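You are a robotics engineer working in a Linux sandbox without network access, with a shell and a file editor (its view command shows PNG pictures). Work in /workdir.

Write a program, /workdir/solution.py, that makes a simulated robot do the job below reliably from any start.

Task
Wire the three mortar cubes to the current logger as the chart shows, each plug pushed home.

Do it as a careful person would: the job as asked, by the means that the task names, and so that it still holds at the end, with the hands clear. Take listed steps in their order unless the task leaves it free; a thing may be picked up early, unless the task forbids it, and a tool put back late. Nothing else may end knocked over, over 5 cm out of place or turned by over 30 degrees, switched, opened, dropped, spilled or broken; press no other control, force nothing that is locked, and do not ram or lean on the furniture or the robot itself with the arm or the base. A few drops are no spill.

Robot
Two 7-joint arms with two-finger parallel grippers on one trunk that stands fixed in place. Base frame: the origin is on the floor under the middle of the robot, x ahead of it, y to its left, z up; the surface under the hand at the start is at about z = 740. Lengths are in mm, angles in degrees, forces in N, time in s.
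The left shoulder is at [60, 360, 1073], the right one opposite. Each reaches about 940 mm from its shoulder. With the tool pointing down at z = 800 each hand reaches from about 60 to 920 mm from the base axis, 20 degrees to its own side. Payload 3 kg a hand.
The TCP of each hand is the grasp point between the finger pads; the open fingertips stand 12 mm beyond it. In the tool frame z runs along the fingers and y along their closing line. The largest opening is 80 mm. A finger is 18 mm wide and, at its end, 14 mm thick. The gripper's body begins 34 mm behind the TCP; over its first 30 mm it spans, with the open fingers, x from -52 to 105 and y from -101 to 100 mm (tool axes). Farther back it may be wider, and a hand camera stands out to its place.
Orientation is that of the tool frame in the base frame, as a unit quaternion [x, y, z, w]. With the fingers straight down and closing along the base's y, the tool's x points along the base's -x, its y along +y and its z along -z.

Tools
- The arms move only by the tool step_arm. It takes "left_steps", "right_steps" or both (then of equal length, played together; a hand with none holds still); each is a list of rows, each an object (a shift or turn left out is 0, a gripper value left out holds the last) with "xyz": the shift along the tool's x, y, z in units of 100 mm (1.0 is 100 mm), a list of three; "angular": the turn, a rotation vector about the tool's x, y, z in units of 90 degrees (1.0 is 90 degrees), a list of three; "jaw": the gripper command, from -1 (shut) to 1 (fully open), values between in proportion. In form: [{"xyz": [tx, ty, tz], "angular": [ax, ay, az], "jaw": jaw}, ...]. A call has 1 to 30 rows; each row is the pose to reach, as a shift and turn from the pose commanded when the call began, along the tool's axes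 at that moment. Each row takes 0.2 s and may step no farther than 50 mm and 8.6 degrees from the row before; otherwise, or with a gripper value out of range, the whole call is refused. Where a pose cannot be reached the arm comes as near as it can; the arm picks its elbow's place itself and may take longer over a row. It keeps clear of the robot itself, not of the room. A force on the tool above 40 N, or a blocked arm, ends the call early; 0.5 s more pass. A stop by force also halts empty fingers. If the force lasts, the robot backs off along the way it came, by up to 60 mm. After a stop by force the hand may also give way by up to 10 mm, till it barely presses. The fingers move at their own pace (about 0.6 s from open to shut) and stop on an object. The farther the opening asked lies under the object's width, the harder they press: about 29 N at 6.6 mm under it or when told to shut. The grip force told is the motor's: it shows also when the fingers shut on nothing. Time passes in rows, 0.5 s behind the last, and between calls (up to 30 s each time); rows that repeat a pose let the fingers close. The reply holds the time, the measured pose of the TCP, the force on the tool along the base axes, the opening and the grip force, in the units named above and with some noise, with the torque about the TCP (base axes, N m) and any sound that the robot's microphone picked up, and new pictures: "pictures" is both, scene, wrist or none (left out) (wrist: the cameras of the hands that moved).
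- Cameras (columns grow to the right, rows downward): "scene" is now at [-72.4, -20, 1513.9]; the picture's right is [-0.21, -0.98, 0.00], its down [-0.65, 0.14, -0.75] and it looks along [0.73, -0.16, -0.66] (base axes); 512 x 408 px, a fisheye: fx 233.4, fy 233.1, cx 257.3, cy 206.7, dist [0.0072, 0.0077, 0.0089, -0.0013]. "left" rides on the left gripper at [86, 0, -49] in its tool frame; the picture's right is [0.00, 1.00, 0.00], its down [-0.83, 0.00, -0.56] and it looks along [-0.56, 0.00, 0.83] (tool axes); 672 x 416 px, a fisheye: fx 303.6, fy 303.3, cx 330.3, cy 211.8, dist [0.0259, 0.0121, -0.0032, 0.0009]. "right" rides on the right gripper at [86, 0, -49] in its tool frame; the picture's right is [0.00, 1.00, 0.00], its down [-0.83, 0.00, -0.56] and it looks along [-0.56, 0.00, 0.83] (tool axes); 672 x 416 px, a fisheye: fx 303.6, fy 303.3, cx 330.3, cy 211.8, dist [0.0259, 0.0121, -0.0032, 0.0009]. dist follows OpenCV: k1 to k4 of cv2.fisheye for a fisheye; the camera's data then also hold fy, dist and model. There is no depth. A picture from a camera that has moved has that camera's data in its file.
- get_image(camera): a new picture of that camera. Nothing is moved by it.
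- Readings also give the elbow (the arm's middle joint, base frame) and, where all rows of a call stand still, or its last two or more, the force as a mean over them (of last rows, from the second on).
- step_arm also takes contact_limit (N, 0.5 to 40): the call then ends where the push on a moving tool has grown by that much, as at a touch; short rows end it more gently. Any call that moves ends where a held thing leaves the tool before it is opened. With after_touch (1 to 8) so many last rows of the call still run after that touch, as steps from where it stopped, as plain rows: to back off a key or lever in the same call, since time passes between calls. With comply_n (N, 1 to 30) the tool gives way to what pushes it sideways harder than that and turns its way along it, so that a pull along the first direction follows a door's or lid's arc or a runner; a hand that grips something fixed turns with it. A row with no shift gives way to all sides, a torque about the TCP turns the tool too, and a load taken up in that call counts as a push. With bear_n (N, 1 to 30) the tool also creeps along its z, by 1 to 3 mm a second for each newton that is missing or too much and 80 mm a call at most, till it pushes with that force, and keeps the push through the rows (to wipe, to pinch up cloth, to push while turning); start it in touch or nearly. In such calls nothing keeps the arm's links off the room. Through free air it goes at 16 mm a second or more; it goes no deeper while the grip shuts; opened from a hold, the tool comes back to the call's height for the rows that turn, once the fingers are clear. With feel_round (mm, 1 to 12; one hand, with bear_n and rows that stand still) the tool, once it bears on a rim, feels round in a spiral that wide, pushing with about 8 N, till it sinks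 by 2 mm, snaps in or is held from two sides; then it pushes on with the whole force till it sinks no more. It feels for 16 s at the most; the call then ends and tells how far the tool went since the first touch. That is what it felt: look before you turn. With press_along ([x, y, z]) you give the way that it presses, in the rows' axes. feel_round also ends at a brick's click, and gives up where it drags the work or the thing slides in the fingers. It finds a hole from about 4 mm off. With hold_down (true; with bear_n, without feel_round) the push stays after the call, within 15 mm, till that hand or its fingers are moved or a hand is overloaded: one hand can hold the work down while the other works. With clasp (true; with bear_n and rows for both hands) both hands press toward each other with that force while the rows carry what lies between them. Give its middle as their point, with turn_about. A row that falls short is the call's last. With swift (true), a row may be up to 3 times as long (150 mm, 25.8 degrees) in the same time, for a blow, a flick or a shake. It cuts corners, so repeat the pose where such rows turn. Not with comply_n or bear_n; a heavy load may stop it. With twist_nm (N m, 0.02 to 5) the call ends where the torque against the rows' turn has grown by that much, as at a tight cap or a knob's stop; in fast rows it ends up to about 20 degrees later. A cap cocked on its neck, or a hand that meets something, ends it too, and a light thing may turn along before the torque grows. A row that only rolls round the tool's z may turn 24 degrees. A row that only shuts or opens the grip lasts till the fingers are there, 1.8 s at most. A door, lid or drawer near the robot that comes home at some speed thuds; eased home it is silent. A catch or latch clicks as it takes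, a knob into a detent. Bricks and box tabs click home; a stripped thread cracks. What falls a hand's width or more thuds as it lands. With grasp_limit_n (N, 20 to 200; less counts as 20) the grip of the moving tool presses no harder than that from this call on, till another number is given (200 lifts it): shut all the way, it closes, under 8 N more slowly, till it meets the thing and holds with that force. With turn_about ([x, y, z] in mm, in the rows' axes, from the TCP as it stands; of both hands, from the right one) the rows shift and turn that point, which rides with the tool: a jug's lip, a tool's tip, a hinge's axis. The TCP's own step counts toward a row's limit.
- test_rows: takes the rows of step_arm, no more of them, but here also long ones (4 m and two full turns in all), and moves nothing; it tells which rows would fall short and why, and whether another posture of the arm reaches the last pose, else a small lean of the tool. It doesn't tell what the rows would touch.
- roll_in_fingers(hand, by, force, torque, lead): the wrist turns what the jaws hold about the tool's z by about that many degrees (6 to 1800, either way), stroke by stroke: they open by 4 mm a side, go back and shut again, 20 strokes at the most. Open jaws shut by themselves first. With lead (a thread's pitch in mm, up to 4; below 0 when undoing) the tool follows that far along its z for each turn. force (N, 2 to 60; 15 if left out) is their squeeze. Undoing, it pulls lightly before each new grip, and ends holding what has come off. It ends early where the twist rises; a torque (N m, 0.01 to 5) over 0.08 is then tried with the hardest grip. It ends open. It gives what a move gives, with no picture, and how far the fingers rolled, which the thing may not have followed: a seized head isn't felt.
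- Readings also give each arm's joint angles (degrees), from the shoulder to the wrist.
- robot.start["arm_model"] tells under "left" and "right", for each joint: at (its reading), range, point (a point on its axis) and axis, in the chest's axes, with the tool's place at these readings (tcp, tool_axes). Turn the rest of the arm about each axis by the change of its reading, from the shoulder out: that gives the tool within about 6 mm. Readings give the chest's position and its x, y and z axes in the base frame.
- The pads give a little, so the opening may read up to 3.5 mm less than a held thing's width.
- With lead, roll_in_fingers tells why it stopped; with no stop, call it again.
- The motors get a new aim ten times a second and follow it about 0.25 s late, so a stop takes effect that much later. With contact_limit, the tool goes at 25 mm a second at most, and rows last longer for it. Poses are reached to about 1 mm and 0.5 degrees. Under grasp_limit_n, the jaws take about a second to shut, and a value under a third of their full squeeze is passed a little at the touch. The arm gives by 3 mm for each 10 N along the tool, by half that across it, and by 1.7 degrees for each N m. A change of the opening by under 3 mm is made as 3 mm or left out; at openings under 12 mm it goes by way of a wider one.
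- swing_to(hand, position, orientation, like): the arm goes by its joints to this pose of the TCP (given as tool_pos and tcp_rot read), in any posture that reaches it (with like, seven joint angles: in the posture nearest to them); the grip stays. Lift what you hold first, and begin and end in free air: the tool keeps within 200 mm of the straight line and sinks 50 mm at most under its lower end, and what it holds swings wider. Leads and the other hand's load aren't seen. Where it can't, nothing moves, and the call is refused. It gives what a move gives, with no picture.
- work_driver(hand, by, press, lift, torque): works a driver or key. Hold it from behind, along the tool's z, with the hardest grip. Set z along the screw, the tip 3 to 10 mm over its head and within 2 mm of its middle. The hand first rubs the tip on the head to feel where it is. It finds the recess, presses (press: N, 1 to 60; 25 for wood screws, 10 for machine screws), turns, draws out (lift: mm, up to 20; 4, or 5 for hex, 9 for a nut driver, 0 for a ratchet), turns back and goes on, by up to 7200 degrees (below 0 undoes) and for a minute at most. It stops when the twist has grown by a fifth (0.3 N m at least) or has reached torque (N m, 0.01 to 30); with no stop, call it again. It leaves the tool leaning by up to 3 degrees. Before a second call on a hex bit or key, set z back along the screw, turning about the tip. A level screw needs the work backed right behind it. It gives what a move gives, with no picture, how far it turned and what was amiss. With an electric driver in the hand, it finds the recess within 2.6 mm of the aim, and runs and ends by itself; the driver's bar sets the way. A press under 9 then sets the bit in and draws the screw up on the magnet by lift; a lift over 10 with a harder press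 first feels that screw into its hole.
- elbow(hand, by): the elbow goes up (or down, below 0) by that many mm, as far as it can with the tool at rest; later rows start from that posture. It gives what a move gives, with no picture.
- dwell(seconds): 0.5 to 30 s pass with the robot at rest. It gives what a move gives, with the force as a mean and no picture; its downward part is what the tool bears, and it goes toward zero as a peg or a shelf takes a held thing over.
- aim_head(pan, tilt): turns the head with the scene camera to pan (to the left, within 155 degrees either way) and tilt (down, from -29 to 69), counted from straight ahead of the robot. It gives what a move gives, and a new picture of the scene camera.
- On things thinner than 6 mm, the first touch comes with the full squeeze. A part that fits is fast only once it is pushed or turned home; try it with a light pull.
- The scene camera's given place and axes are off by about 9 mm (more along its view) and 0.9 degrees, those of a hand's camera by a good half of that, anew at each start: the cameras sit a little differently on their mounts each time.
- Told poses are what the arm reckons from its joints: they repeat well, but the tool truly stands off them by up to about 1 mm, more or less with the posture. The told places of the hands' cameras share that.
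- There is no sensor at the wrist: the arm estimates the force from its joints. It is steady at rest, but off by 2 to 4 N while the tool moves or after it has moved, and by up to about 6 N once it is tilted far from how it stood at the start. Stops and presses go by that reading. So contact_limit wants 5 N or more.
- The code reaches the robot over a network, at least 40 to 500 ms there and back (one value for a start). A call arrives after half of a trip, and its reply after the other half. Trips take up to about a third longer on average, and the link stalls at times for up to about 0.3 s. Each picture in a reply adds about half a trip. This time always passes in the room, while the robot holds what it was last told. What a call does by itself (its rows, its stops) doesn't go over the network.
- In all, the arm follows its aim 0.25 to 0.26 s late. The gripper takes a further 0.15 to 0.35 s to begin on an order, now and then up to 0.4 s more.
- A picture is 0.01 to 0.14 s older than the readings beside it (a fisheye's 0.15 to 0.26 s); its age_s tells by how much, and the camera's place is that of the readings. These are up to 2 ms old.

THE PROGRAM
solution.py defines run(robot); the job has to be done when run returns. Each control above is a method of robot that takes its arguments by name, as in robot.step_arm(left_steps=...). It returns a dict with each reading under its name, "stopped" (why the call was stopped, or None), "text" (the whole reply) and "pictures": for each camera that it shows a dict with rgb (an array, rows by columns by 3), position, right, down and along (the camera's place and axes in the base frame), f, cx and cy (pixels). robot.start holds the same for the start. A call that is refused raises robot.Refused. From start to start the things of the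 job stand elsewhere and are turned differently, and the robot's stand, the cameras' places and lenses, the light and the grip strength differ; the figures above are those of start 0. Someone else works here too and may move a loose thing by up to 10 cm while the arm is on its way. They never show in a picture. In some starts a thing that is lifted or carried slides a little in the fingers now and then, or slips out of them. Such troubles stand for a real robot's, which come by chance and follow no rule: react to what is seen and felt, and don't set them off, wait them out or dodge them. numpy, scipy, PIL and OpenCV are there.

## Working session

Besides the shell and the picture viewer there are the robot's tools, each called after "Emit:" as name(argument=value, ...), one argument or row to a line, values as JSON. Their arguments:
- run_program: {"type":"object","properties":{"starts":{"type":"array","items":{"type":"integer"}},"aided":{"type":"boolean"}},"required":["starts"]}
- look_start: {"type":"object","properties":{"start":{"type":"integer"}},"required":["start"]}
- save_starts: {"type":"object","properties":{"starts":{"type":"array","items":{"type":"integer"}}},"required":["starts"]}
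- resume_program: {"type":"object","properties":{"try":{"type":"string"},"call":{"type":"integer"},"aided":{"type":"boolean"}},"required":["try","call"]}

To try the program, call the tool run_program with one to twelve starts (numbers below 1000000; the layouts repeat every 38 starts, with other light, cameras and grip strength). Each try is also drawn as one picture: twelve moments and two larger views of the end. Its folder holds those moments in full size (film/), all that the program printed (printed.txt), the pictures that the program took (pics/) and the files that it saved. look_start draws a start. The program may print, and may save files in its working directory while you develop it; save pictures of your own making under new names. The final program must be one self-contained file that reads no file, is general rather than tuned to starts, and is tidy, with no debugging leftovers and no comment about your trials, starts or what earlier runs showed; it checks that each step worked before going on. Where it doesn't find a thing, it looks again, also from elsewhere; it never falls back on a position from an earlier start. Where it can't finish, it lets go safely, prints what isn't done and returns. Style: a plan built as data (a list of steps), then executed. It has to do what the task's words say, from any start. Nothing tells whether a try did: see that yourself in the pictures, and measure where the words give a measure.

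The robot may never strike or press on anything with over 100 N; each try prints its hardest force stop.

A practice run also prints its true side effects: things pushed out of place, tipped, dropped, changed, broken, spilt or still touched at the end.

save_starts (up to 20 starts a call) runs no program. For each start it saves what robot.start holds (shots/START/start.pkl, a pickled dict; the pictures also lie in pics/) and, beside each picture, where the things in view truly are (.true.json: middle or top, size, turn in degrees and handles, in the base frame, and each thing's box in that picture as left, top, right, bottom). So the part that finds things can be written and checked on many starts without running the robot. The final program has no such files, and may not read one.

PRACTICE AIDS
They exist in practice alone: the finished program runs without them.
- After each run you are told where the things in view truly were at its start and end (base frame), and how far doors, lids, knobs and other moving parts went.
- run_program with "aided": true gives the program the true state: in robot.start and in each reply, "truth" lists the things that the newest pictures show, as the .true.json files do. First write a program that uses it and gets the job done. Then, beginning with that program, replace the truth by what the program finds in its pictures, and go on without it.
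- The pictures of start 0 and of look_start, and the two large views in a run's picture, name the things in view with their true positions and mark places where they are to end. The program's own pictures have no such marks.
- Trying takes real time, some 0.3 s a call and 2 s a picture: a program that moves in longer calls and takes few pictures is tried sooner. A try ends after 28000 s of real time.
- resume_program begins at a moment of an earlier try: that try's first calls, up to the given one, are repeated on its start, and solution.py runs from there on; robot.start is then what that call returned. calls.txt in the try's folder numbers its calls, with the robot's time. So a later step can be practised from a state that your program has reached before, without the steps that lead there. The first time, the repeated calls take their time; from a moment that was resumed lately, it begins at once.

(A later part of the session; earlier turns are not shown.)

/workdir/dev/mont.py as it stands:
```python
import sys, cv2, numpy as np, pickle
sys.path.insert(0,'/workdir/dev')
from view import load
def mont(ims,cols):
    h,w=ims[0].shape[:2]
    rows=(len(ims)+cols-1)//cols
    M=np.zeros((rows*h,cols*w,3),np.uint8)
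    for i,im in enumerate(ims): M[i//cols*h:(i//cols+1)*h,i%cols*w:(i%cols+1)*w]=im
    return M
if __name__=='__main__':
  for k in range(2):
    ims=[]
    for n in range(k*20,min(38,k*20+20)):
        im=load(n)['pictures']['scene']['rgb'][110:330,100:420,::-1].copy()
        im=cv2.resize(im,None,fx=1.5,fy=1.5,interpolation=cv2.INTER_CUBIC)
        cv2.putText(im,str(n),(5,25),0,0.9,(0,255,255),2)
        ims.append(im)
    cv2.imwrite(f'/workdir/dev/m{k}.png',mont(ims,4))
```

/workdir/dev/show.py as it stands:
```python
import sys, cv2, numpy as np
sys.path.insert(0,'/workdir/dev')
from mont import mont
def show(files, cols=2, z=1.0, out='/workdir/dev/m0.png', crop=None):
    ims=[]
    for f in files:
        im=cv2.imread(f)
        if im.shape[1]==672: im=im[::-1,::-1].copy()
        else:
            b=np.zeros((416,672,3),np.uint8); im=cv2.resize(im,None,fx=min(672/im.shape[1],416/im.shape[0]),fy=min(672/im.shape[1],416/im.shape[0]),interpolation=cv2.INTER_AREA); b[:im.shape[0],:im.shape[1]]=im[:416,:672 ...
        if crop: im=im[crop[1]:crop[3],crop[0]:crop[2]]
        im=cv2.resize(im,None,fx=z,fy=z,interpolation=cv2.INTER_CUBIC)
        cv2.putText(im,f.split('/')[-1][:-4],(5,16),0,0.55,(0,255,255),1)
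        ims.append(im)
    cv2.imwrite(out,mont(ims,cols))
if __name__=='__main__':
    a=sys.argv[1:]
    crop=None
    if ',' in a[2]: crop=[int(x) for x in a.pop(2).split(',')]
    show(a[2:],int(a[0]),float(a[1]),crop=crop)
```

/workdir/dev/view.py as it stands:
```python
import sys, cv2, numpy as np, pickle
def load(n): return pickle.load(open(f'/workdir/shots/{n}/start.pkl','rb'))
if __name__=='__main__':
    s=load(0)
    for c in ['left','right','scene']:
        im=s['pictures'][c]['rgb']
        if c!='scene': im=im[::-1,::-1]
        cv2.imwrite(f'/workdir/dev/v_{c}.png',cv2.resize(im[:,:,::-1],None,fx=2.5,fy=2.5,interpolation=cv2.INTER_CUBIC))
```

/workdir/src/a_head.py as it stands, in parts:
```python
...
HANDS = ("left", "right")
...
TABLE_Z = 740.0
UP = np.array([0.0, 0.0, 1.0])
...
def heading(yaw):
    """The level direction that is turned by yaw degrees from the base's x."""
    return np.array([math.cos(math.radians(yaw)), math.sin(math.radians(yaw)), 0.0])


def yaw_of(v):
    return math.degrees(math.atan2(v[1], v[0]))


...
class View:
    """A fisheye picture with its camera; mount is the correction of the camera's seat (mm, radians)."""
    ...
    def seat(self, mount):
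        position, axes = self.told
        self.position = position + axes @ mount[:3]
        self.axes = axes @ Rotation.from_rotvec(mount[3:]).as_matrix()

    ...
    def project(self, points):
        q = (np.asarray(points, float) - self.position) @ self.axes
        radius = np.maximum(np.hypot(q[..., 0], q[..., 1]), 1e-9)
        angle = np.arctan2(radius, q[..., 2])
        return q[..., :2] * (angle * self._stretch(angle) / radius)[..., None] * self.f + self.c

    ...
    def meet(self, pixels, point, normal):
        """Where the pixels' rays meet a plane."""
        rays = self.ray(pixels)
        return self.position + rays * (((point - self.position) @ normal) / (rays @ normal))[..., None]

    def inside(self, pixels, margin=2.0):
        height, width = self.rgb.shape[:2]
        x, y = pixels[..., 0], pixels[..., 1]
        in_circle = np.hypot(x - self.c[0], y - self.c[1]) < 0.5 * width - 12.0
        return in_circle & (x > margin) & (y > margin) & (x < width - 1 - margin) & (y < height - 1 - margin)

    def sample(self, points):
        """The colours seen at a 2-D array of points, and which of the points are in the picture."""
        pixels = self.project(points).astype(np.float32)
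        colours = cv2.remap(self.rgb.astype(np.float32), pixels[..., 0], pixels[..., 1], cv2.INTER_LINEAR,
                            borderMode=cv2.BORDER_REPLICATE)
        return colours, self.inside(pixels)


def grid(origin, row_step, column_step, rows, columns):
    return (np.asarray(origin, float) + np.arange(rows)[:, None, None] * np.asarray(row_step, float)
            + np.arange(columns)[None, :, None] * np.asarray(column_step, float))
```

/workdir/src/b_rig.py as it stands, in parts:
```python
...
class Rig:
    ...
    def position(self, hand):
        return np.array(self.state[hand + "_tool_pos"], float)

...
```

Emit:
run_program(
  starts=[0,5,19,25,17,31],
)

```text
start 0: the program ran to its end; ended at 25 s after 10 calls; force stops 0; side effects: none; picture: runs/004_start0/film.png
truly, at the start (base frame, mm): red lead middle [423.0, 198.0, 742.0]; red plug middle [421.0, 4.0, 746.0], turned 6.0 degrees; red plug middle [461.0, 8.0, 746.0], turned 6.0 degrees; black lead middle [524.0, 205.0, 742.0]; black plug middle [515.0, 12.0, 746.0], turned 3.0 degrees; black plug middle [555.0, 14.0, 746.0], turned 3.0 degrees; red lead middle [624.0, 194.0, 742.0]; red plug middle [610.0, 11.0, 746.0], turned -14.0 degrees; red plug middle [648.0, 1.0, 746.0], turned -14.0 degrees; black lead middle [537.0, -249.0, 742.0]; black plug middle [520.0, -56.0, 746.0], turned -1.0 degrees; black plug middle [560.0, -56.0, 746.0], turned 0.0 degrees; red lead middle [512.0, -339.0, 743.0]; red plug middle [509.0, -145.0, 746.0], turned -5.0 degrees; red plug middle [549.0, -149.0, 746.0], turned -5.0 degrees; black lead middle [598.0, -373.0, 742.0]
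truly, at the end (base frame, mm): red lead middle [423.0, 198.0, 742.0]; red plug middle [421.0, 4.0, 746.0], turned 6.0 degrees; red plug middle [461.0, 8.0, 746.0], turned 6.0 degrees; black lead middle [524.0, 205.0, 742.0]; black plug middle [515.0, 12.0, 746.0], turned 3.0 degrees; black plug middle [555.0, 14.0, 746.0], turned 3.0 degrees; red lead middle [624.0, 194.0, 742.0]; red plug middle [610.0, 11.0, 746.0], turned -14.0 degrees; red plug middle [648.0, 1.0, 746.0], turned -14.0 degrees; black lead middle [537.0, -249.0, 742.0]; black plug middle [520.0, -56.0, 746.0], turned -1.0 degrees; black plug middle [560.0, -56.0, 746.0], turned 0.0 degrees; red lead middle [512.0, -339.0, 743.0]; red plug middle [509.0, -145.0, 746.0], turned -5.0 degrees; red plug middle [549.0, -149.0, 746.0], turned -5.0 degrees; black lead middle [598.0, -373.0, 742.0]
(761.5028076171875, -74.12496948242188) 139.60031127929688 303.421630859375 1.3019527196884155
None [(array([ 0.6, -0.8, -0.2]), array([-0.1, -0. ,  0. ])), (array([-0.7, -0.1, -0.4]), array([0. , 0.1, 0. ]))]
None [(array([-0.9,  0.9, -0.3]), array([-0.1, -0. ,  0. ])), (array([-0. ,  0.2,  0.6]), array([ 0., -0.,  0.]))]
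None [(array([ 0.2, -0.5, -0.1]), array([0.4, 0.1, 0.2])), (array([-0. , -0.3, -0.1]), array([-0. , -0.1, -0. ]))]
None [(array([-0.5, -0.6,  0.6]), array([ 0.2, -0.3,  0.2])), (array([-0.1,  0.2,  0.3]), array([ 0.2, -0.1,  0.2]))]
None [(array([-0. ,  0.6, -0.3]), array([-0.2,  0.4, -0.1])), (array([ 0.4, -0.9, -0.3]), array([-0.4, -0.3,  0. ]))]
None [(array([0.4, 0.5, 0.4]), array([-0.4, -0.1,  0. ])), (array([-0.2,  0.5,  0.4]), array([ 0.1, -0.1, -0.2]))]
None [(array([ 0.4, -0.6,  0.3]), array([ 0. , -0.2, -0.1])), (array([-0. ,  0. ,  0.4]), array([-0.2,  0. ,  0.3]))]
None [(array([-0. ,  0.4, -0.2]), array([0.2, 0.2, 0.2])), (array([-0.3,  0. , -0.2]), array([ 0.2,  0. , -0.2]))]
None [(array([-1.1, -0.7, -0.7]), array([ 0. , -0.2,  0. ])), (array([-0.2, -0.1,  0. ]), array([-0.2, -0.1, -0.2]))]
35.088839292526245

start 5: the program ran to its end; ended at 23 s after 10 calls; force stops 0; side effects: none; picture: runs/004_start5/film.png
truly, at the start (base frame, mm): red lead middle [411.0, 235.0, 742.0]; red plug middle [401.0, 42.0, 746.0], turned 3.0 degrees; red plug middle [441.0, 44.0, 746.0], turned 3.0 degrees; black lead middle [580.0, 232.0, 742.0]; black plug middle [502.0, 55.0, 746.0], turned -17.0 degrees; black plug middle [540.0, 42.0, 746.0], turned -17.0 degrees; red lead middle [668.0, 284.0, 785.0]; red plug middle [597.0, 131.0, 746.0], turned -30.0 degrees; red plug middle [631.0, 110.0, 746.0], turned -26.0 degrees; black lead middle [425.0, -305.0, 742.0]; black plug middle [399.0, -113.0, 746.0], turned 2.0 degrees; black plug middle [439.0, -112.0, 746.0], turned 2.0 degrees; red lead middle [616.0, -316.0, 742.0]; red plug middle [510.0, -155.0, 746.0], turned 28.0 degrees; red plug middle [545.0, -136.0, 746.0], turned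 28.0 degrees; black lead middle [640.0, -230.0, 743.0]
truly, at the end (base frame, mm): red lead middle [411.0, 235.0, 742.0]; red plug middle [401.0, 42.0, 746.0], turned 3.0 degrees; red plug middle [441.0, 44.0, 746.0], turned 3.0 degrees; black lead middle [580.0, 232.0, 742.0]; black plug middle [502.0, 55.0, 746.0], turned -17.0 degrees; black plug middle [540.0, 42.0, 746.0], turned -17.0 degrees; red lead middle [668.0, 284.0, 785.0]; red plug middle [597.0, 131.0, 746.0], turned -30.0 degrees; red plug middle [631.0, 110.0, 746.0], turned -26.0 degrees; black lead middle [425.0, -305.0, 742.0]; black plug middle [399.0, -113.0, 746.0], turned 2.0 degrees; black plug middle [439.0, -112.0, 746.0], turned 2.0 degrees; red lead middle [616.0, -316.0, 742.0]; red plug middle [510.0, -155.0, 746.0], turned 28.0 degrees; red plug middle [545.0, -136.0, 746.0], turned 28.0 degrees; black lead middle [640.0, -230.0, 743.0]
(746.396240234375, -28.886810302734375) 125.27294921875 294.5043640136719 -2.4895553588867188
None [(array([ 0.3, -0.1,  0.4]), array([-0.1, -0. ,  0. ])), (array([ 0.9, -0.1, -0.7]), array([-0.1, -0. ,  0. ]))]
None [(array([-0.8,  0.6,  0. ]), array([ 0., -0.,  0.])), (array([-1.4,  0.7,  0. ]), array([ 0., -0.,  0.]))]
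None [(array([-0.2, -0.9, -0.2]), array([ 0.1,  0.1, -0. ])), (array([ 0.5, -1.2,  0.5]), array([ 0.3,  0.2, -0.3]))]
None [(array([-0. , -0. ,  0.1]), array([-0. , -0.1,  0. ])), (array([ 0.5,  0.6, -0.3]), array([ 0.1, -0.5, -0. ]))]
None [(array([0.6, 0.4, 0.1]), array([-0.2,  0.2,  0.3])), (array([-0.5, -0.1,  0.6]), array([ 0. ,  0.1, -0.2]))]
None [(array([-0.9,  0.7,  0.4]), array([-0. , -0.1, -0.1])), (array([ 0.3, -0. , -0.1]), array([-0.1,  0.1, -0.2]))]
None [(array([ 0.2, -0. , -0.6]), array([ 0.2,  0. , -0.2])), (array([-0. ,  0.3,  0. ]), array([-0. , -0.3, -0.2]))]
None [(array([-0. , -0.3,  0.4]), array([ 0.1, -0.2,  0.2])), (array([-0.1, -0.4,  0.1]), array([0.5, 0.2, 0.6]))]
None [(array([ 0.3,  0.6, -1.1]), array([-0. ,  0. , -0.1])), (array([0.1, 0.4, 0.2]), array([-0.2,  0.2, -0.1]))]
35.861902475357056

start 19: the program ran to its end; ended at 25 s after 10 calls; force stops 0; side effects: none; picture: runs/004_start19/film.png
truly, at the start (base frame, mm): red lead middle [364.0, 234.0, 701.0]; red plug middle [445.0, 79.0, 746.0], turned 30.0 degrees; red plug middle [477.0, 100.0, 746.0], turned 16.0 degrees; black lead middle [548.0, 217.0, 742.0]; black plug middle [498.0, 31.0, 746.0], turned -9.0 degrees; black plug middle [537.0, 24.0, 746.0], turned -9.0 degrees; red lead middle [664.0, 165.0, 768.0]; red plug middle [591.0, 13.0, 746.0], turned -32.0 degrees; red plug middle [625.0, -8.0, 746.0], turned -46.0 degrees; black lead middle [559.0, -355.0, 743.0]; black plug middle [447.0, -198.0, 746.0], turned -57.0 degrees; black plug middle [482.0, -176.0, 746.0], turned 112.0 degrees; red lead middle [492.0, -375.0, 743.0]; red plug middle [525.0, -186.0, 746.0], turned -111.0 degrees; red plug middle [566.0, -197.0, 746.0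], turned -19.0 degrees; black lead middle [637.0, -310.0, 743.0]
truly, at the end (base frame, mm): red lead middle [364.0, 234.0, 701.0]; red plug middle [445.0, 79.0, 746.0], turned 30.0 degrees; red plug middle [477.0, 100.0, 746.0], turned 16.0 degrees; black lead middle [548.0, 217.0, 742.0]; black plug middle [498.0, 31.0, 746.0], turned -9.0 degrees; black plug middle [537.0, 24.0, 746.0], turned -9.0 degrees; red lead middle [664.0, 165.0, 768.0]; red plug middle [591.0, 13.0, 746.0], turned -32.0 degrees; red plug middle [625.0, -8.0, 746.0], turned -46.0 degrees; black lead middle [559.0, -355.0, 743.0]; black plug middle [447.0, -198.0, 746.0], turned -57.0 degrees; black plug middle [482.0, -176.0, 746.0], turned 112.0 degrees; red lead middle [492.0, -375.0, 743.0]; red plug middle [525.0, -186.0, 746.0], turned -111.0 degrees; red plug middle [566.0, -197.0, 746.0], turned -19.0 degrees; black lead middle [637.0, -310.0, 743.0]
(744.846435546875, -24.994110107421875) 120.91059875488281 290.78497314453125 -2.2025985717773438
None [(array([ 0.3, -1. ,  0.1]), array([ 0., -0.,  0.])), (array([-0.8, -0.4,  0.2]), array([0. , 0.1, 0. ]))]
None [(array([-0.1,  0.6,  0.3]), array([ 0., -0.,  0.])), (array([ 0.7, -0.3,  0.5]), array([ 0. , -0. ,  0.1]))]
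None [(array([ 0.3,  0.2, -0.6]), array([-0.2, -0. ,  0.2])), (array([-0.5,  0.5,  0.1]), array([-0.1, -0.1, -0.1]))]
None [(array([0.2, 0.1, 0.6]), array([ 0.1, -0. , -0.1])), (array([-0.1,  0.3, -0.4]), array([ 0.2,  0. , -0.1]))]
None [(array([ 0.4,  0.2, -0.1]), array([-0. , -0.1, -0.1])), (array([0.2, 0.3, 0.2]), array([-0.3, -0.2, -0.1]))]
None [(array([0.6, 0.2, 0.6]), array([-0. , -0.1, -0.1])), (array([ 0.3, -0.6, -0.4]), array([0.4, 0. , 0.4]))]
None [(array([-0.5, -1. , -0.4]), array([ 0.3,  0.2, -0.1])), (array([-0.1,  0.3, -0.7]), array([ 0. , -0.3, -0.1]))]
None [(array([-0.4,  0.5,  0.2]), array([-0.2, -0.2,  0.3])), (array([-0.2, -0. ,  0.5]), array([-0.1,  0.2, -0. ]))]
None [(array([-0.8,  0.6, -0.4]), array([ 0.1,  0.4, -0.2])), (array([ 0.4, -0.1,  0. ]), array([-0.1,  0.2, -0. ]))]
35.65607500076294

start 25: the program ran to its end; ended at 26 s after 10 calls; force stops 0; side effects: none; picture: runs/004_start25/film.png
truly, at the start (base frame, mm): red lead middle [615.0, 288.0, 743.0]; red plug middle [519.0, 119.0, 746.0], turned -24.0 degrees; red plug middle [557.0, 104.0, 746.0], turned -22.0 degrees; black lead middle [662.0, 255.0, 743.0]; black plug middle [605.0, 77.0, 746.0], turned -27.0 degrees; black plug middle [644.0, 60.0, 746.0], turned -7.0 degrees; red lead middle [760.0, 231.0, 742.0]; red plug middle [705.0, 56.0, 746.0], turned -25.0 degrees; red plug middle [742.0, 39.0, 746.0], turned -29.0 degrees; black lead middle [516.0, -202.0, 742.0]; black plug middle [520.0, -9.0, 746.0], turned -7.0 degrees; black plug middle [560.0, -14.0, 746.0], turned -7.0 degrees; red lead middle [571.0, -286.0, 742.0]; red plug middle [597.0, -95.0, 746.0], turned -13.0 degrees; red plug middle [636.0, -104.0, 746.0], turned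 -13.0 degrees; black lead middle [734.0, -284.0, 742.0]
truly, at the end (base frame, mm): red lead middle [615.0, 288.0, 743.0]; red plug middle [519.0, 119.0, 746.0], turned -24.0 degrees; red plug middle [557.0, 104.0, 746.0], turned -22.0 degrees; black lead middle [662.0, 255.0, 743.0]; black plug middle [605.0, 77.0, 746.0], turned -27.0 degrees; black plug middle [644.0, 60.0, 746.0], turned -7.0 degrees; red lead middle [760.0, 231.0, 742.0]; red plug middle [705.0, 56.0, 746.0], turned -25.0 degrees; red plug middle [742.0, 39.0, 746.0], turned -29.0 degrees; black lead middle [516.0, -202.0, 742.0]; black plug middle [520.0, -9.0, 746.0], turned -7.0 degrees; black plug middle [560.0, -14.0, 746.0], turned -7.0 degrees; red lead middle [571.0, -286.0, 742.0]; red plug middle [597.0, -95.0, 746.0], turned -13.0 degrees; red plug middle [636.0, -104.0, 746.0], turned -13.0 degrees; black lead middle [734.0, -284.0, 742.0]
(857.3424682617188, 8.753433227539062) 142.99942016601562 300.13128662109375 -6.009010314941406
None [(array([ 0.2,  0.6, -0.1]), array([-0.1, -0. ,  0. ])), (array([-0.1,  0.3, -0.8]), array([-0.1, -0. ,  0. ]))]
None [(array([-0.4, -0.1, -0.3]), array([-0.1, -0. ,  0. ])), (array([-1.2,  0.3,  0.2]), array([ 0., -0.,  0.]))]
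None [(array([-0.2,  0.1,  0.6]), array([0.2, 0. , 0.1])), (array([ 1. , -0.6,  0.4]), array([ 0.3, -0.2, -0.1]))]
None [(array([ 0.2,  0.2, -0.4]), array([-0. , -0.1,  0.1])), (array([-0.3,  0.4,  0.1]), array([0. , 0.1, 0.1]))]
None [(array([0.4, 0.5, 0.2]), array([ 0.3,  0.1, -0.1])), (array([-0. ,  0.5,  0.7]), array([-0.2, -0.1,  0. ]))]
None [(array([-0.3, -0.3,  0. ]), array([-0.1, -0.1,  0. ])), (array([ 0.7, -0.8, -0.6]), array([0.1, 0.1, 0.1]))]
None [(array([-0. , -0.2,  0. ]), array([ 0.1,  0.2, -0. ])), (array([-0.3, -0. , -0.4]), array([0. , 0. , 0.2]))]
None [(array([-0.7, -0.1, -0.5]), array([-0.2, -0.1, -0.1])), (array([ 0.5, -0. , -0.4]), array([ 0. , -0.1,  0.1]))]
None [(array([0.4, 0.7, 0.8]), array([0.3, 0.2, 0.2])), (array([-0. ,  0.9,  1.2]), array([-0.1, -0.1, -0.4]))]
35.65960383415222

start 17: the program ran to its end; ended at 24 s after 10 calls; force stops 0; side effects: none; picture: runs/004_start17/film.png
truly, at the start (base frame, mm): red lead middle [556.0, 233.0, 743.0]; red plug middle [492.0, 49.0, 746.0], turned -11.0 degrees; red plug middle [531.0, 42.0, 746.0], turned -13.0 degrees; black lead middle [621.0, 265.0, 742.0]; black plug middle [616.0, 76.0, 746.0], turned 2.0 degrees; black plug middle [658.0, 71.0, 746.0], turned 14.0 degrees; red lead middle [644.0, 131.0, 742.0]; red plug middle [628.0, -62.0, 746.0], turned 24.0 degrees; red plug middle [665.0, -47.0, 746.0], turned 24.0 degrees; black lead middle [537.0, -319.0, 743.0]; black plug middle [488.0, -137.0, 746.0], turned -2.0 degrees; black plug middle [525.0, -124.0, 746.0], turned 11.0 degrees; red lead middle [488.0, -371.0, 743.0]; red plug middle [563.0, -194.0, 746.0], turned -114.0 degrees; red plug middle [600.0, -212.0, 746.0], turned -30.0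 degrees; black lead middle [641.0, -313.0, 742.0]
truly, at the end (base frame, mm): red lead middle [556.0, 233.0, 743.0]; red plug middle [492.0, 49.0, 746.0], turned -11.0 degrees; red plug middle [531.0, 42.0, 746.0], turned -13.0 degrees; black lead middle [621.0, 265.0, 742.0]; black plug middle [616.0, 76.0, 746.0], turned 2.0 degrees; black plug middle [658.0, 71.0, 746.0], turned 14.0 degrees; red lead middle [644.0, 131.0, 742.0]; red plug middle [628.0, -62.0, 746.0], turned 24.0 degrees; red plug middle [665.0, -47.0, 746.0], turned 24.0 degrees; black lead middle [537.0, -319.0, 743.0]; black plug middle [488.0, -137.0, 746.0], turned -2.0 degrees; black plug middle [525.0, -124.0, 746.0], turned 11.0 degrees; red lead middle [488.0, -371.0, 743.0]; red plug middle [563.0, -194.0, 746.0], turned -114.0 degrees; red plug middle [600.0, -212.0, 746.0], turned -30.0 degrees; black lead middle [641.0, -313.0, 742.0]
(787.4022827148438, -119.37467193603516) 132.8876190185547 206.55625915527344 8.880659103393555
None [(array([-0.3, -0.1, -0.4]), array([ 0., -0.,  0.])), (array([ 0.2, -0.3, -0.1]), array([ 0., -0.,  0.]))]
None [(array([0., 0., 0.]), array([-0.1, -0. ,  0. ])), (array([-0.1,  0.2, -0.1]), array([ 0. , -0. , -0.1]))]
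None [(array([ 0. , -0.3, -0.1]), array([-0.1, -0.1,  0.2])), (array([ 0.6, -0.7,  0.3]), array([ 0. ,  0.2, -0. ]))]
None [(array([-0.3,  0.1,  0.5]), array([ 0.2, -0.3,  0.1])), (array([-0.1,  0.3, -0.1]), array([ 0., -0.,  0.]))]
None [(array([0.3, 0.6, 0.1]), array([ 0.2,  0.3, -0.3])), (array([ 0. ,  0.7, -0.5]), array([-0. , -0.2, -0.3]))]
None [(array([ 0.2, -0.1,  0.6]), array([ 0. ,  0.2, -0.1])), (array([-0.4, -0.7,  0.4]), array([ 0.1, -0. ,  0.3]))]
None [(array([ 0.6, -1.1, -0.8]), array([-0.5, -0.2,  0.5])), (array([0.1, 0.5, 0.3]), array([0.2, 0.2, 0. ]))]
None [(array([-0.5,  0.7, -0.5]), array([-0.3,  0.2, -0.3])), (array([ 0. , -0.2, -0.8]), array([-0.2, -0.1, -0.1]))]
None [(array([-0.4, -0.3,  0.7]), array([ 0.2, -0.3, -0.1])), (array([ 0. , -0.7,  0.2]), array([-0.2,  0. , -0.1]))]
34.53139543533325

start 31: the program ran to its end; ended at 26 s after 10 calls; force stops 0; side effects: none; picture: runs/004_start31/film.png
truly, at the start (base frame, mm): red lead middle [257.0, 222.0, 683.0]; red plug middle [336.0, 79.0, 746.0], turned -144.0 degrees; red plug middle [366.0, 103.0, 746.0], turned -136.0 degrees; black lead middle [485.0, 338.0, 742.0]; black plug middle [466.0, 146.0, 746.0], turned 3.0 degrees; black plug middle [506.0, 146.0, 746.0], turned 11.0 degrees; red lead middle [496.0, 196.0, 742.0]; red plug middle [473.0, 2.0, 746.0], turned 20.0 degrees; red plug middle [511.0, 15.0, 746.0], turned 20.0 degrees; black lead middle [383.0, -231.0, 743.0]; black plug middle [338.0, -43.0, 746.0], turned 7.0 degrees; black plug middle [378.0, -37.0, 746.0], turned 9.0 degrees; red lead middle [366.0, -356.0, 743.0]; red plug middle [420.0, -170.0, 746.0], turned -109.0 degrees; red plug middle [456.0, -186.0, 746.0], turned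 -30.0 degrees; black lead middle [473.0, -244.0, 743.0]
truly, at the end (base frame, mm): red lead middle [256.0, 220.0, 678.0]; red plug middle [332.0, 76.0, 746.0], turned -138.0 degrees; red plug middle [364.0, 102.0, 746.0], turned -137.0 degrees; black lead middle [485.0, 338.0, 742.0]; black plug middle [466.0, 146.0, 746.0], turned 3.0 degrees; black plug middle [506.0, 146.0, 746.0], turned 11.0 degrees; red lead middle [496.0, 196.0, 742.0]; red plug middle [473.0, 2.0, 746.0], turned 20.0 degrees; red plug middle [511.0, 15.0, 746.0], turned 20.0 degrees; black lead middle [383.0, -231.0, 743.0]; black plug middle [338.0, -43.0, 746.0], turned 7.0 degrees; black plug middle [378.0, -37.0, 746.0], turned 9.0 degrees; red lead middle [366.0, -356.0, 743.0]; red plug middle [420.0, -170.0, 746.0], turned -109.0 degrees; red plug middle [456.0, -186.0, 746.0], turned -30.0 degrees; black lead middle [473.0, -244.0, 743.0]
(660.8164672851562, -23.559829711914062) 124.287841796875 296.4256591796875 0.6030911803245544
None [(array([-0.8, -0.5,  0.1]), array([-0.1, -0. ,  0.1])), (array([ 0.1, -0.4, -0.8]), array([ 0., -0.,  0.]))]
None [(array([ 0.7, -0.4, -0.4]), array([-0.1, -0. ,  0. ])), (array([ 0. , -0.5,  0.1]), array([ 0., -0.,  0.]))]
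None [(array([-0.2,  0.9, -0.5]), array([ 0.5,  0.1, -0.1])), (array([0.9, 0.9, 0.3]), array([-0.1, -0. , -0.2]))]
None [(array([-1.1, -0.5,  0.4]), array([-0.2, -0. ,  0. ])), (array([-0.2,  0.3, -0.2]), array([ 0., -0.,  0.]))]
None [(array([ 0.1,  0.5, -0.6]), array([-0.1,  0.2,  0.2])), (array([-0.3, -0.1, -0.2]), array([-0. , -0.2,  0.3]))]
None [(array([-0.4,  0.3, -0.1]), array([ 0.1, -0.2, -0.3])), (array([-0.1,  0.1,  0.9]), array([-0.4,  0.3, -0.2]))]
None [(array([ 1.1, -0.9,  0.8]), array([-0.3,  0. ,  0.4])), (array([ 0.3, -0.3, -0.1]), array([-0. , -0.2,  0.1]))]
None [(array([-0.4,  0.4,  0.4]), array([-0.5,  0.2, -0.5])), (array([-0.6,  0.2,  0.3]), array([ 0.3,  0.3, -0.2]))]
None [(array([-1. ,  0.3, -0.7]), array([ 0. , -0.3,  0. ])), (array([-0.7, -0.7, -1.1]), array([-0.1, -0.1,  0.1]))]
41.05211877822876
```

```bash
cd /workdir; ls runs; for r in runs/00[4-9]*; do tail -n 1 $r/printed.txt; done
```

```text
003_start0
004_start0
004_start17
004_start19
004_start25
004_start31
004_start5
35.088839292526245
34.53139543533325
35.65607500076294
35.65960383415222
41.05211877822876
35.861902475357056
```

```bash
cd /workdir && python3 dev/show.py 4 0.75 $(ls runs/004_start19/pics/*.png | tail -n 20)
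```

```text
(no output)
```

View /workdir/dev/m0.png

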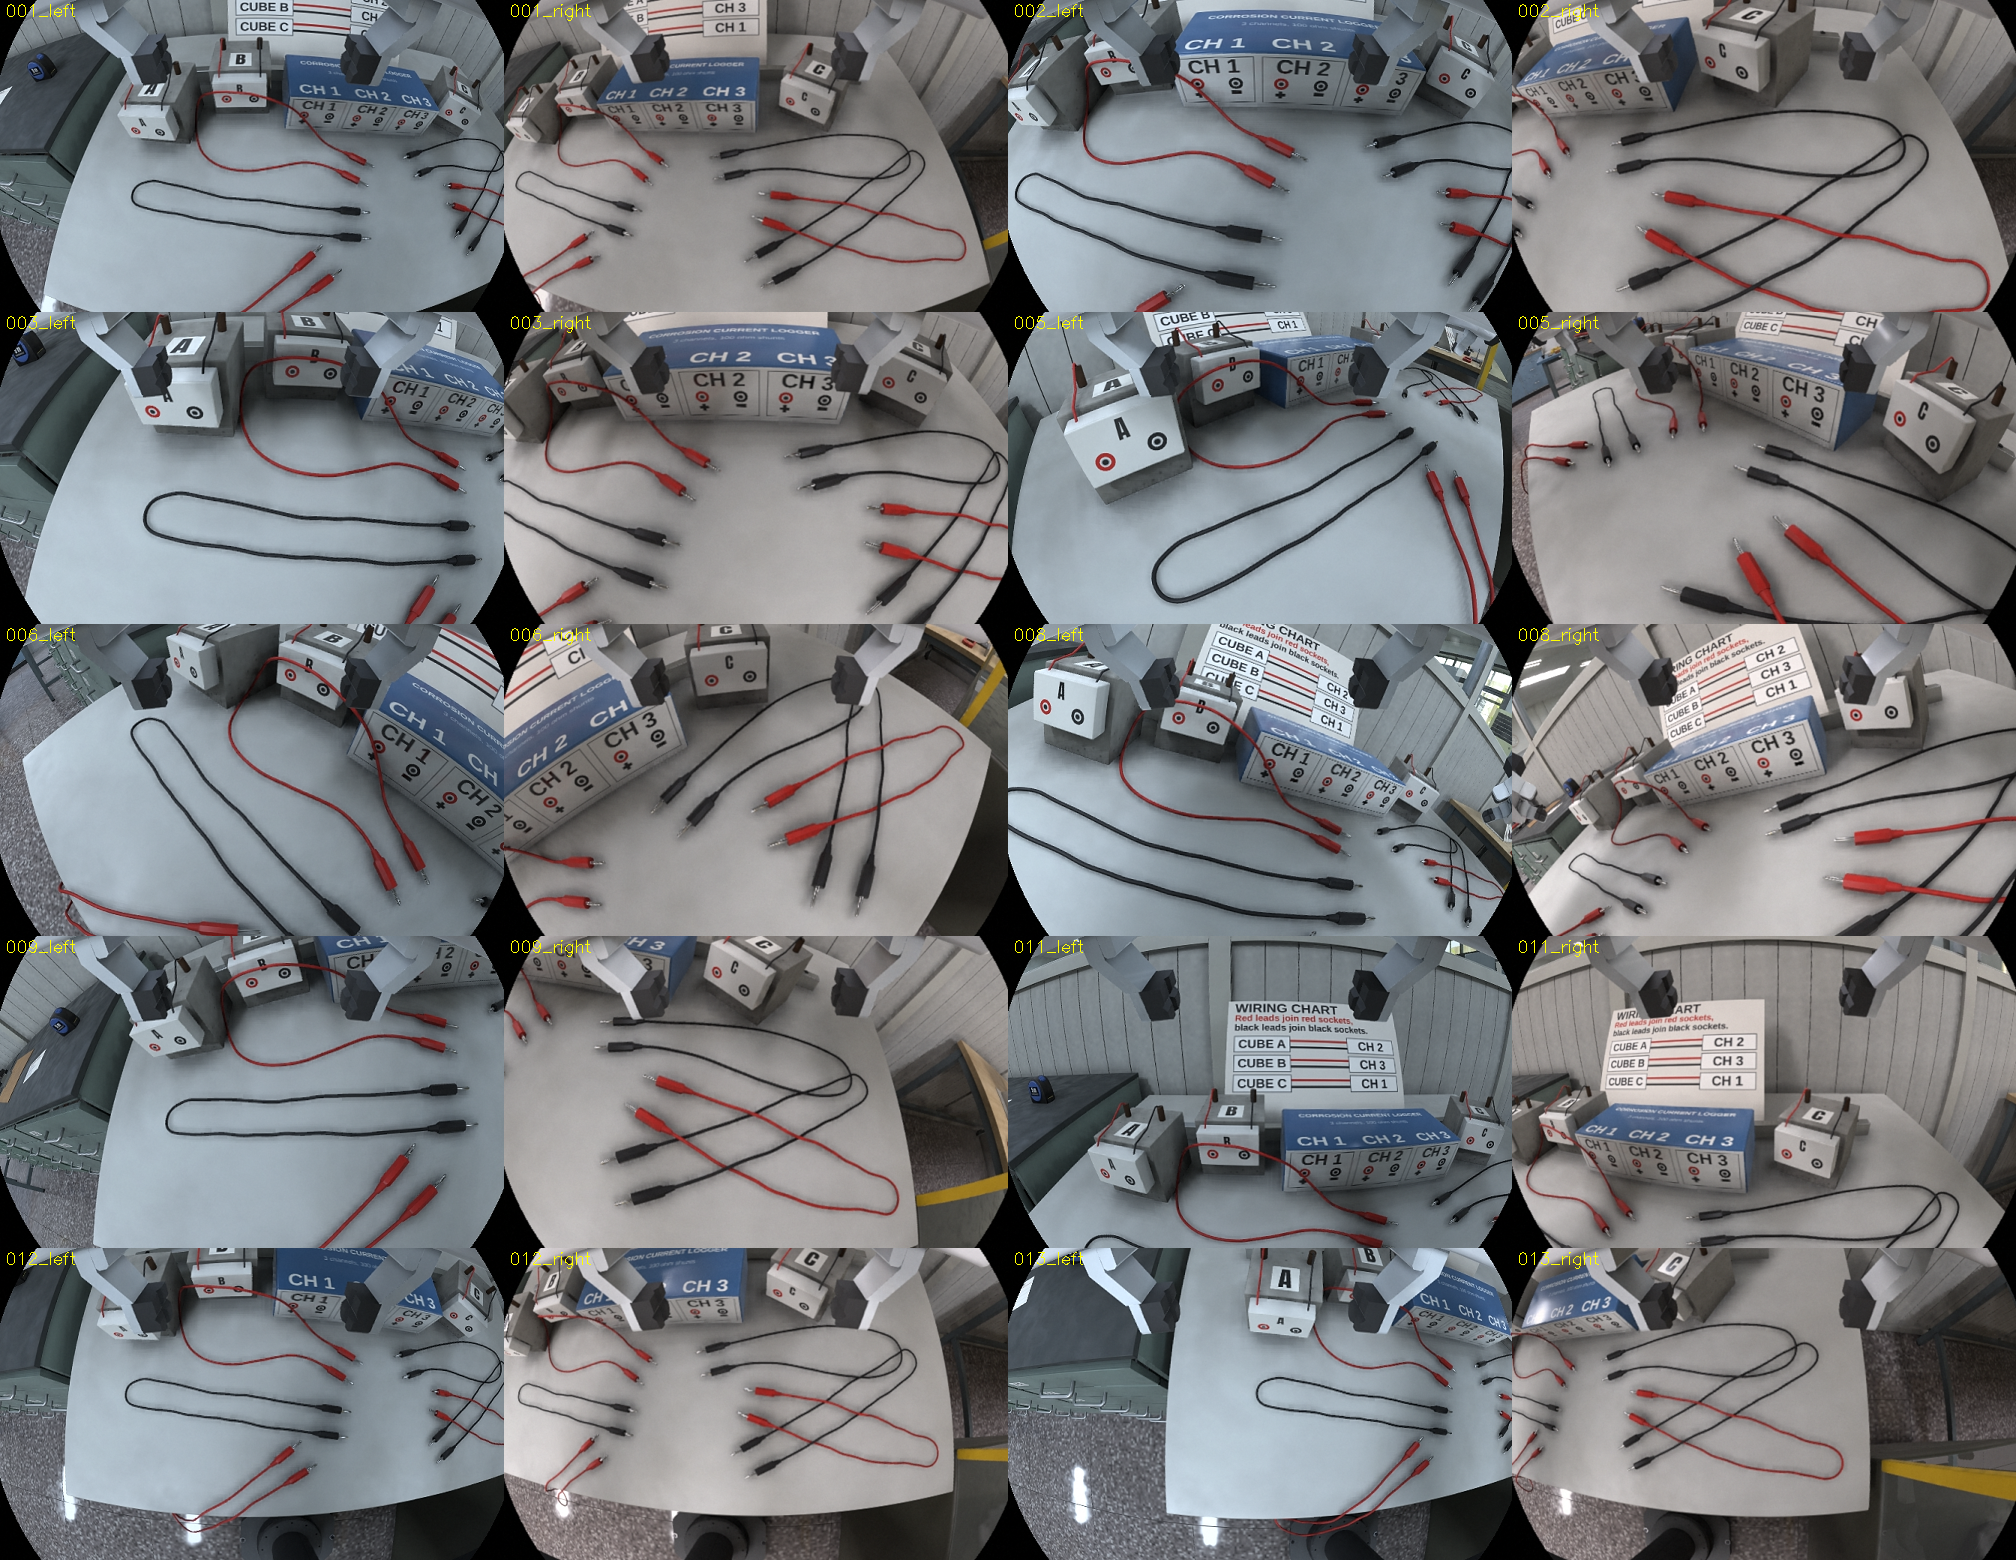

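```bash
cd /workdir && cat > src/c_sockets.py <<'E'

# ---------------------------------------------------------------- sockets

RING_EDGES = (2.2, 4.3, 8.0)    # radii of a socket's hole and of its coloured ring
PAIR_GAP = 44.0                 # from a red socket to its black neighbour


def ring_pattern(radius, blur):
    hole, inner, outer = (0.5 + 0.5 * np.tanh((radius - edge) / blur) for edge in RING_EDGES)
    return hole - inner + outer


def fit_ring(view, centre, yaw=0.0):
    """Fits a socket's ring near a point of an upright face; gives its place, colour and the fit's quality."""
    reach = RING_EDGES[2] + 2.5
    across = heading(yaw + 90)
    corners = view.project([centre + reach * (a * across + b * UP) for a in (-1, 1) for b in (-1, 1)])
    if not view.inside(corners).all():
        return None
    (x0, y0), (x1, y1) = corners.min(0).astype(int), corners.max(0).astype(int) + 1
    pixels = np.stack(np.meshgrid(np.arange(x0, x1 + 1), np.arange(y0, y1 + 1)), -1).reshape(-1, 2)
    pixels = pixels[np.linalg.norm(view.meet(pixels, centre, heading(yaw)) - centre, axis=1) < reach]
    if len(pixels) < 60:
        return None
    colours = view.rgb[pixels[:, 1], pixels[:, 0]].astype(float)
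    rays = view.ray(pixels)

    def radii(p):
        middle, normal = centre + p[0] * across + p[1] * UP, heading(yaw + 10 * p[3])
        hits = view.position + rays * (((middle - view.position) @ normal) / (rays @ normal))[:, None]
        return np.linalg.norm(hits - middle, axis=1) / p[2]

    shade = colours[:, 1] - colours[:, 1].mean()
    shade /= shade.std() + 1e-6

    def misfit(p):
        pattern = ring_pattern(radii(p), 0.2 + abs(p[4]))
        pattern = (pattern - pattern.mean()) / (pattern.std() + 1e-6)
        return np.append(pattern - shade, 0.3 * p[3])

    fit = optimize.least_squares(misfit, [0, 0, 1, 0, 0.6], max_nfev=15, xtol=1e-3, ftol=1e-3)
    radius = radii(fit.x)
    band, around = colours[(radius > 5.0) & (radius < 7.3)], colours[radius > 8.8]
    if min(len(band), len(around)) < 5 or not 0.7 < fit.x[2] < 1.4:
        return None
    tint = np.median(band, 0) / np.maximum(np.median(around, 0), 1)
    middle = centre + fit.x[0] * across + fit.x[1] * UP
    return {"view": view, "pixel": view.project(middle), "red": tint[0] > tint[1] + 0.2,
            "place": view.position + (middle - view.position) / fit.x[2],
            "quality": 1 - np.mean(fit.fun[:-1] ** 2) / 2 if tint[1] < 0.75 else 0.0}


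def find_rings(view):
    """All socket rings in a view, sought on upright planes at a series of distances."""
    template = ring_pattern(np.hypot(*np.mgrid[-10:11, -10:11]), 0.9).astype(np.float32)
    found = []
    for distance in 90.0 * 1.13 ** np.arange(12):
        half = int(1.2 * distance)
        origin = np.array([view.position[0] + distance, view.position[1] + half, TABLE_Z + 95])
        points = grid(origin, -UP, (0, -1, 0), 85, 2 * half)
        colours, seen = view.sample(points)
        score = cv2.matchTemplate(np.ascontiguousarray(colours[..., 1]), template, cv2.TM_CCOEFF_NORMED)
        peaks = (score > 0.55) & (score == ndimage.maximum_filter(score, 11)) & seen[10:-10, 10:-10]
        found += [(score[r, c], points[r + 10, c + 10]) for r, c in zip(*np.nonzero(peaks))]
    rings, tried = [], []
    for _, centre in sorted(found, key=lambda item: -item[0])[:80]:
        pixel = view.project(centre)
        if all(np.linalg.norm(pixel - other) > 5 for other in tried):
            tried.append(pixel)
            ring = fit_ring(view, centre)
            if ring and ring["quality"] > 0.8:
                rings.append(ring)
    return rings


def ring_pairs(rings):
    """Red rings with their black neighbours, placed in depth by the gap between them."""
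    pairs = []
    for red, black in itertools.product([r for r in rings if r["red"]], [r for r in rings if not r["red"]]):
        gap = red["place"] - black["place"]
        if abs(gap[1] - PAIR_GAP) < 14 and abs(gap[0]) < 25 and abs(gap[2]) < 14:
            view = red["view"]
            rays = view.ray([red["pixel"], black["pixel"]])
            spots = rays / rays[:, :1]
            places = view.position + spots * PAIR_GAP / np.linalg.norm(spots[0] - spots[1])
            pairs.append({"rings": (red, black), "places": places})
    return pairs


def triangulate(sightings):
    """The point nearest to the rays of (view, pixel) sightings."""
    matrix, vector = np.zeros((3, 3)), np.zeros(3)
    for view, pixel in sightings:
        ray = view.ray(pixel)
        across = np.eye(3) - np.outer(ray, ray)
        matrix, vector = matrix + across, vector + across @ view.position
    return np.linalg.lstsq(matrix, vector, rcond=None)[0]


def adjust(tracks, places, mounts):
    """Fits the rings' places and both cameras' seats to all sightings; each view may be off a little."""
    views = list({id(ring["view"]): ring["view"] for track in tracks for ring in track}.values())
    seen = [[(i, ring["pixel"]) for i, track in enumerate(tracks) for ring in track if ring["view"] is view]
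            for view in views]
    seen = [(np.array([i for i, _ in some]), np.array([pixel for _, pixel in some])) for some in seen]
    seat_spread = np.array([4.0] * 3 + [0.007] * 3)
    view_spread = np.array([0.25] * 3 + [0.0006] * 3)
    size = 3 * len(tracks)

    def misfit(x):
        points, seats, slips = x[:size].reshape(-1, 3), x[size:size + 12].reshape(2, 6), x[size + 12:].reshape(-1, 6)
        errors = []
        for view, (numbers, pixels), slip in zip(views, seen, slips):
            view.seat(seats[HANDS.index(view.hand)] * seat_spread + slip * view_spread)
            error = (view.project(points[numbers]) - pixels) / 0.2
            errors.append((error / (1 + np.sum(error ** 2, 1, keepdims=True) / 9) ** 0.25).ravel())
        return np.concatenate(errors + [x[size:]])

    start = np.concatenate([np.ravel(places)] + [mounts[hand] / seat_spread for hand in HANDS]
                           + [np.zeros(6 * len(views))])
    x = optimize.least_squares(misfit, start, max_nfev=25, ftol=1e-4).x
    misfit(x)
    return x[:size].reshape(-1, 3), dict(zip(HANDS, x[size:size + 12].reshape(2, 6) * seat_spread))

E
cat > dev/lib.py <<'E'
import glob, pickle, sys, time, os
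for f in sorted(glob.glob('/workdir/src/*.py')):
    exec(compile(open(f).read(), f, 'exec'))
np.set_printoptions(precision=1, suppress=True, linewidth=170)
sys.path.insert(0,'/workdir/dev')
from mont import mont
def logviews(run):
    L = pickle.load(open(f'/workdir/runs/{run}/log.pkl','rb'))
    return [View(p, h) for n,kw,r in L for h,p in r.get('pictures',{}).items() if h!='scene']
def out(im, name='m0'): cv2.imwrite(f'/workdir/dev/{name}.png', np.clip(im,0,255).astype(np.uint8)[...,::-1] if im.ndim==3 else np.clip(im,0,255).astype(np.uint8))
E
cat > dev/t5.py <<'E'
from lib import *
for s in [0,5,17,19,25,31]:
    V=logviews(f'004_start{s}'); t=time.time()
    R=[find_rings(v) for v in V]
    pairs=[p for r in R for p in ring_pairs(r)]
    groups=[]
    for p in sorted(pairs,key=lambda p:np.linalg.norm(p['places'][0]-p['rings'][0]['view'].position)):
        for g in groups:
            d=g[0]['places'].mean(0)-p['places'].mean(0)
            if abs(d[1])<30 and abs(d[0])<40: g.append(p);break
        else: groups.append([p])
    groups=[g for g in groups if len(g)>1]; groups.sort(key=lambda g:-g[0]['places'][0,1])
    print(s,[len(r) for r in R],[len(g) for g in groups],time.time()-t)
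    tracks=[[p['rings'][k] for p in g] for g in groups for k in (0,1)]
    P=[triangulate([(r['view'],r['pixel']) for r in tr]) for tr in tracks]
    P,M=adjust(tracks,P,{h:np.zeros(6) for h in HANDS})
    e=np.array([np.linalg.norm(r['view'].project(p)-r['pixel']) for tr,p in zip(tracks,P) for r in tr])
    print(' err',np.percentile(e,[50,90,100]).round(2).tolist(),time.time()-t,{h:(m[:3],np.degrees(m[3:])) for h,m in M.items()})
    print(' scale',np.median([np.linalg.norm(p-r['view'].position)/np.linalg.norm(r['place']-r['view'].position) for tr,p in zip(tracks,P) for r in tr]))
    for i in range(0,len(P),2): print('  ',P[i],P[i+1],np.linalg.norm(P[i]-P[i+1]).round(2),round(yaw_of(P[i]-P[i+1])-90,1))
    pickle.dump((P,M),open(f'/workdir/dev/cal{s}.pkl','wb'))
E
cd dev; python3 t5.py
```

```text
0 [10, 8, 4, 9, 10, 8, 7, 4, 10, 8, 7, 9, 4, 8, 8, 13, 4, 5, 0, 3] [7, 9, 8, 12, 9, 8] 2.25897216796875
 err [0.09, 0.18, 0.3] 3.406200408935547 {'left': (array([-3.5, -4.6,  4.1]), array([ 0.1, -0.5,  0.9])), 'right': (array([-0.1,  3.1,  7.7]), array([0. , 0.3, 0. ]))}
 scale 1.0094704611191863
   [661.8 289.8 799.1] [662.7 245.6 799.4] 44.24 1.2
   [698.5 173.  799.8] [696. 129. 800.] 44.06 -3.3
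   [688.5  37.8 780.3] [689.3  -6.1 780.5] 43.9 1.0
   [690.1 -56.  780.8] [690.8 -99.8 781.2] 43.85 1.0
   [ 691.7 -149.5  781.4] [ 692.5 -193.3  781.6] 43.78 1.1
   [ 672.1 -277.1  801.9] [ 674.4 -320.8  802. ] 43.75 3.0
5 [9, 12, 4, 10, 9, 7, 6, 7, 7, 7, 8, 9, 3, 7, 8, 10, 4, 6, 0, 2] [7, 8, 9, 11, 9, 8] 2.362022876739502
 err [0.1, 0.19, 0.3] 3.5631844997406006 {'left': (array([-2.6, -1.4, -5.6]), array([-0.3, -0.3, -0.3])), 'right': (array([ 0.1, -1.6, -0.1]), array([0. , 0.1, 0. ]))}
 scale 0.9854350898818822
   [642.3 331.5 799.6] [650.7 288.3 799.6] 43.93 11.0
   [709.  216.6 799.4] [708.6 172.5 799.8] 44.14 -0.5
   [693.4  86.6 779.9] [691.4  42.8 780. ] 43.8 -2.6
   [689.3  -7.1 779.9] [687.3 -50.9 780. ] 43.84 -2.6
   [ 685.2 -100.6  780.1] [ 683.2 -144.4  780.1] 43.86 -2.5
   [ 678.8 -237.3  800.2] [ 668.9 -280.1  800.1] 43.89 -13.0
17 [12, 12, 4, 10, 7, 7, 5, 5, 6, 8, 7, 11, 2, 6, 6, 12, 3, 5, 0, 4] [5, 8, 9, 7, 8, 7] 2.230400323867798
 err [0.09, 0.18, 0.27] 3.1528937816619873 {'left': (array([-3.6,  5.8,  3.9]), array([-0.2,  0.1, -0.2])), 'right': (array([3.1, 1.7, 0.9]), array([ 0.6, -0. ,  0.3]))}
 scale 1.0031354820274716
   [753.7 298.  798.2] [757.1 253.9 798.4] 44.21 4.4
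   [759.2 165.8 799.1] [759.2 121.9 799.2] 43.94 0.1
   [706.2  28.5 779.4] [713.  -15.  779.5] 43.98 8.9
   [720.7 -64.3 779.5] [ 727.5 -107.7  779.6] 43.95 8.9
   [ 735.  -157.1  779.7] [ 741.7 -200.6  779.9] 43.94 8.7
   [ 715.3 -308.7  800.2] [ 724.  -351.8  800.2] 44.02 11.5
19 [10, 9, 4, 8, 10, 8, 6, 4, 7, 6, 8, 8, 3, 6, 9, 11, 2, 4, 0, 2] [7, 5, 5, 11, 9, 3, 4] 2.3253378868103027
 err [0.07, 0.16, 0.27] 3.4078969955444336 {'left': (array([0.7, 2.5, 3.3]), array([-0. , -0.3,  0.1])), 'right': (array([-4.4, -1.9, -0.5]), array([-0.2, -0.2, -0.2]))}
 scale 1.0034639085092187
   [647.3 356.3 798.8] [642.4 312.4 798.9] 44.11 -6.4
   [710.  216.3 798.9] [709.9 172.3 799. ] 43.99 -0.2
   [693.2  90.6 779.2] [691.1  46.7 779.6] 43.93 -2.7
   [688.8  -2.9 780. ] [687.  -46.7 780. ] 43.83 -2.3
   [684.9 -96.5 780.1] [ 683.2 -140.4  780.1] 43.87 -2.2
   [ 703.  -223.4  800. ] [ 680.5 -261.1  800.2] 43.96 -30.7
   [ 703.  -222.9  800.1] [ 680.6 -260.7  800.2] 43.94 -30.7
25 [10, 14, 6, 12, 12, 6, 8, 6, 8, 8, 8, 8, 5, 8, 10, 10, 5, 6, 0, 3] [6, 8, 7, 9, 9, 8] 2.3929059505462646
 err [0.11, 0.2, 0.52] 3.519540309906006 {'left': (array([ 0.2, -0.9, 10.1]), array([ 0.5, -0.3,  0.3])), 'right': (array([ 2.8,  2.7, -5.2]), array([-0.3, -0.5, -0.4]))}
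 scale 0.9914135295554483
   [776.7 385.  798.5] [778.8 340.9 798.6] 44.15 2.7
   [806.8 263.7 798.9] [807.3 219.8 799.2] 43.92 0.6
   [804.5 133.8 779.2] [800.6  90.1 779.3] 43.82 -5.1
   [796.8  40.3 779. ] [792.8  -3.3 779.3] 43.8 -5.1
   [788.3 -52.9 779.5] [784.5 -96.5 779.6] 43.76 -5.0
   [ 760.6 -190.9  799.6] [ 756.1 -234.5  799.5] 43.82 -5.8
31 [8, 10, 5, 12, 10, 5, 6, 6, 9, 7, 8, 10, 4, 6, 9, 9, 4, 5, 0, 3] [6, 9, 9, 10, 8, 8] 2.4184017181396484
 err [0.09, 0.15, 0.57] 3.3311781883239746 {'left': (array([ 0.4,  1.6, -3.3]), array([ 0.1, -0.1, -0.7])), 'right': (array([4.6, 1.7, 6.5]), array([0.2, 0.4, 0.3]))}
 scale 1.0007768319108585
   [587.3 337.1 798.6] [590.7 293.2 798.6] 44.01 4.5
   [610.5 217.4 798.6] [610.2 173.2 798.7] 44.12 -0.3
   [599.4  93.8 778.7] [600.6  49.9 778.7] 43.95 1.5
   [601.9  -0.1 778.7] [603.1 -44.1 778.7] 44.03 1.6
   [604.3 -94.2 778.9] [ 605.3 -138.2  779. ] 44.06 1.4
   [ 573.5 -211.8  799. ] [ 570.2 -255.7  799. ] 44.07 -4.3
```

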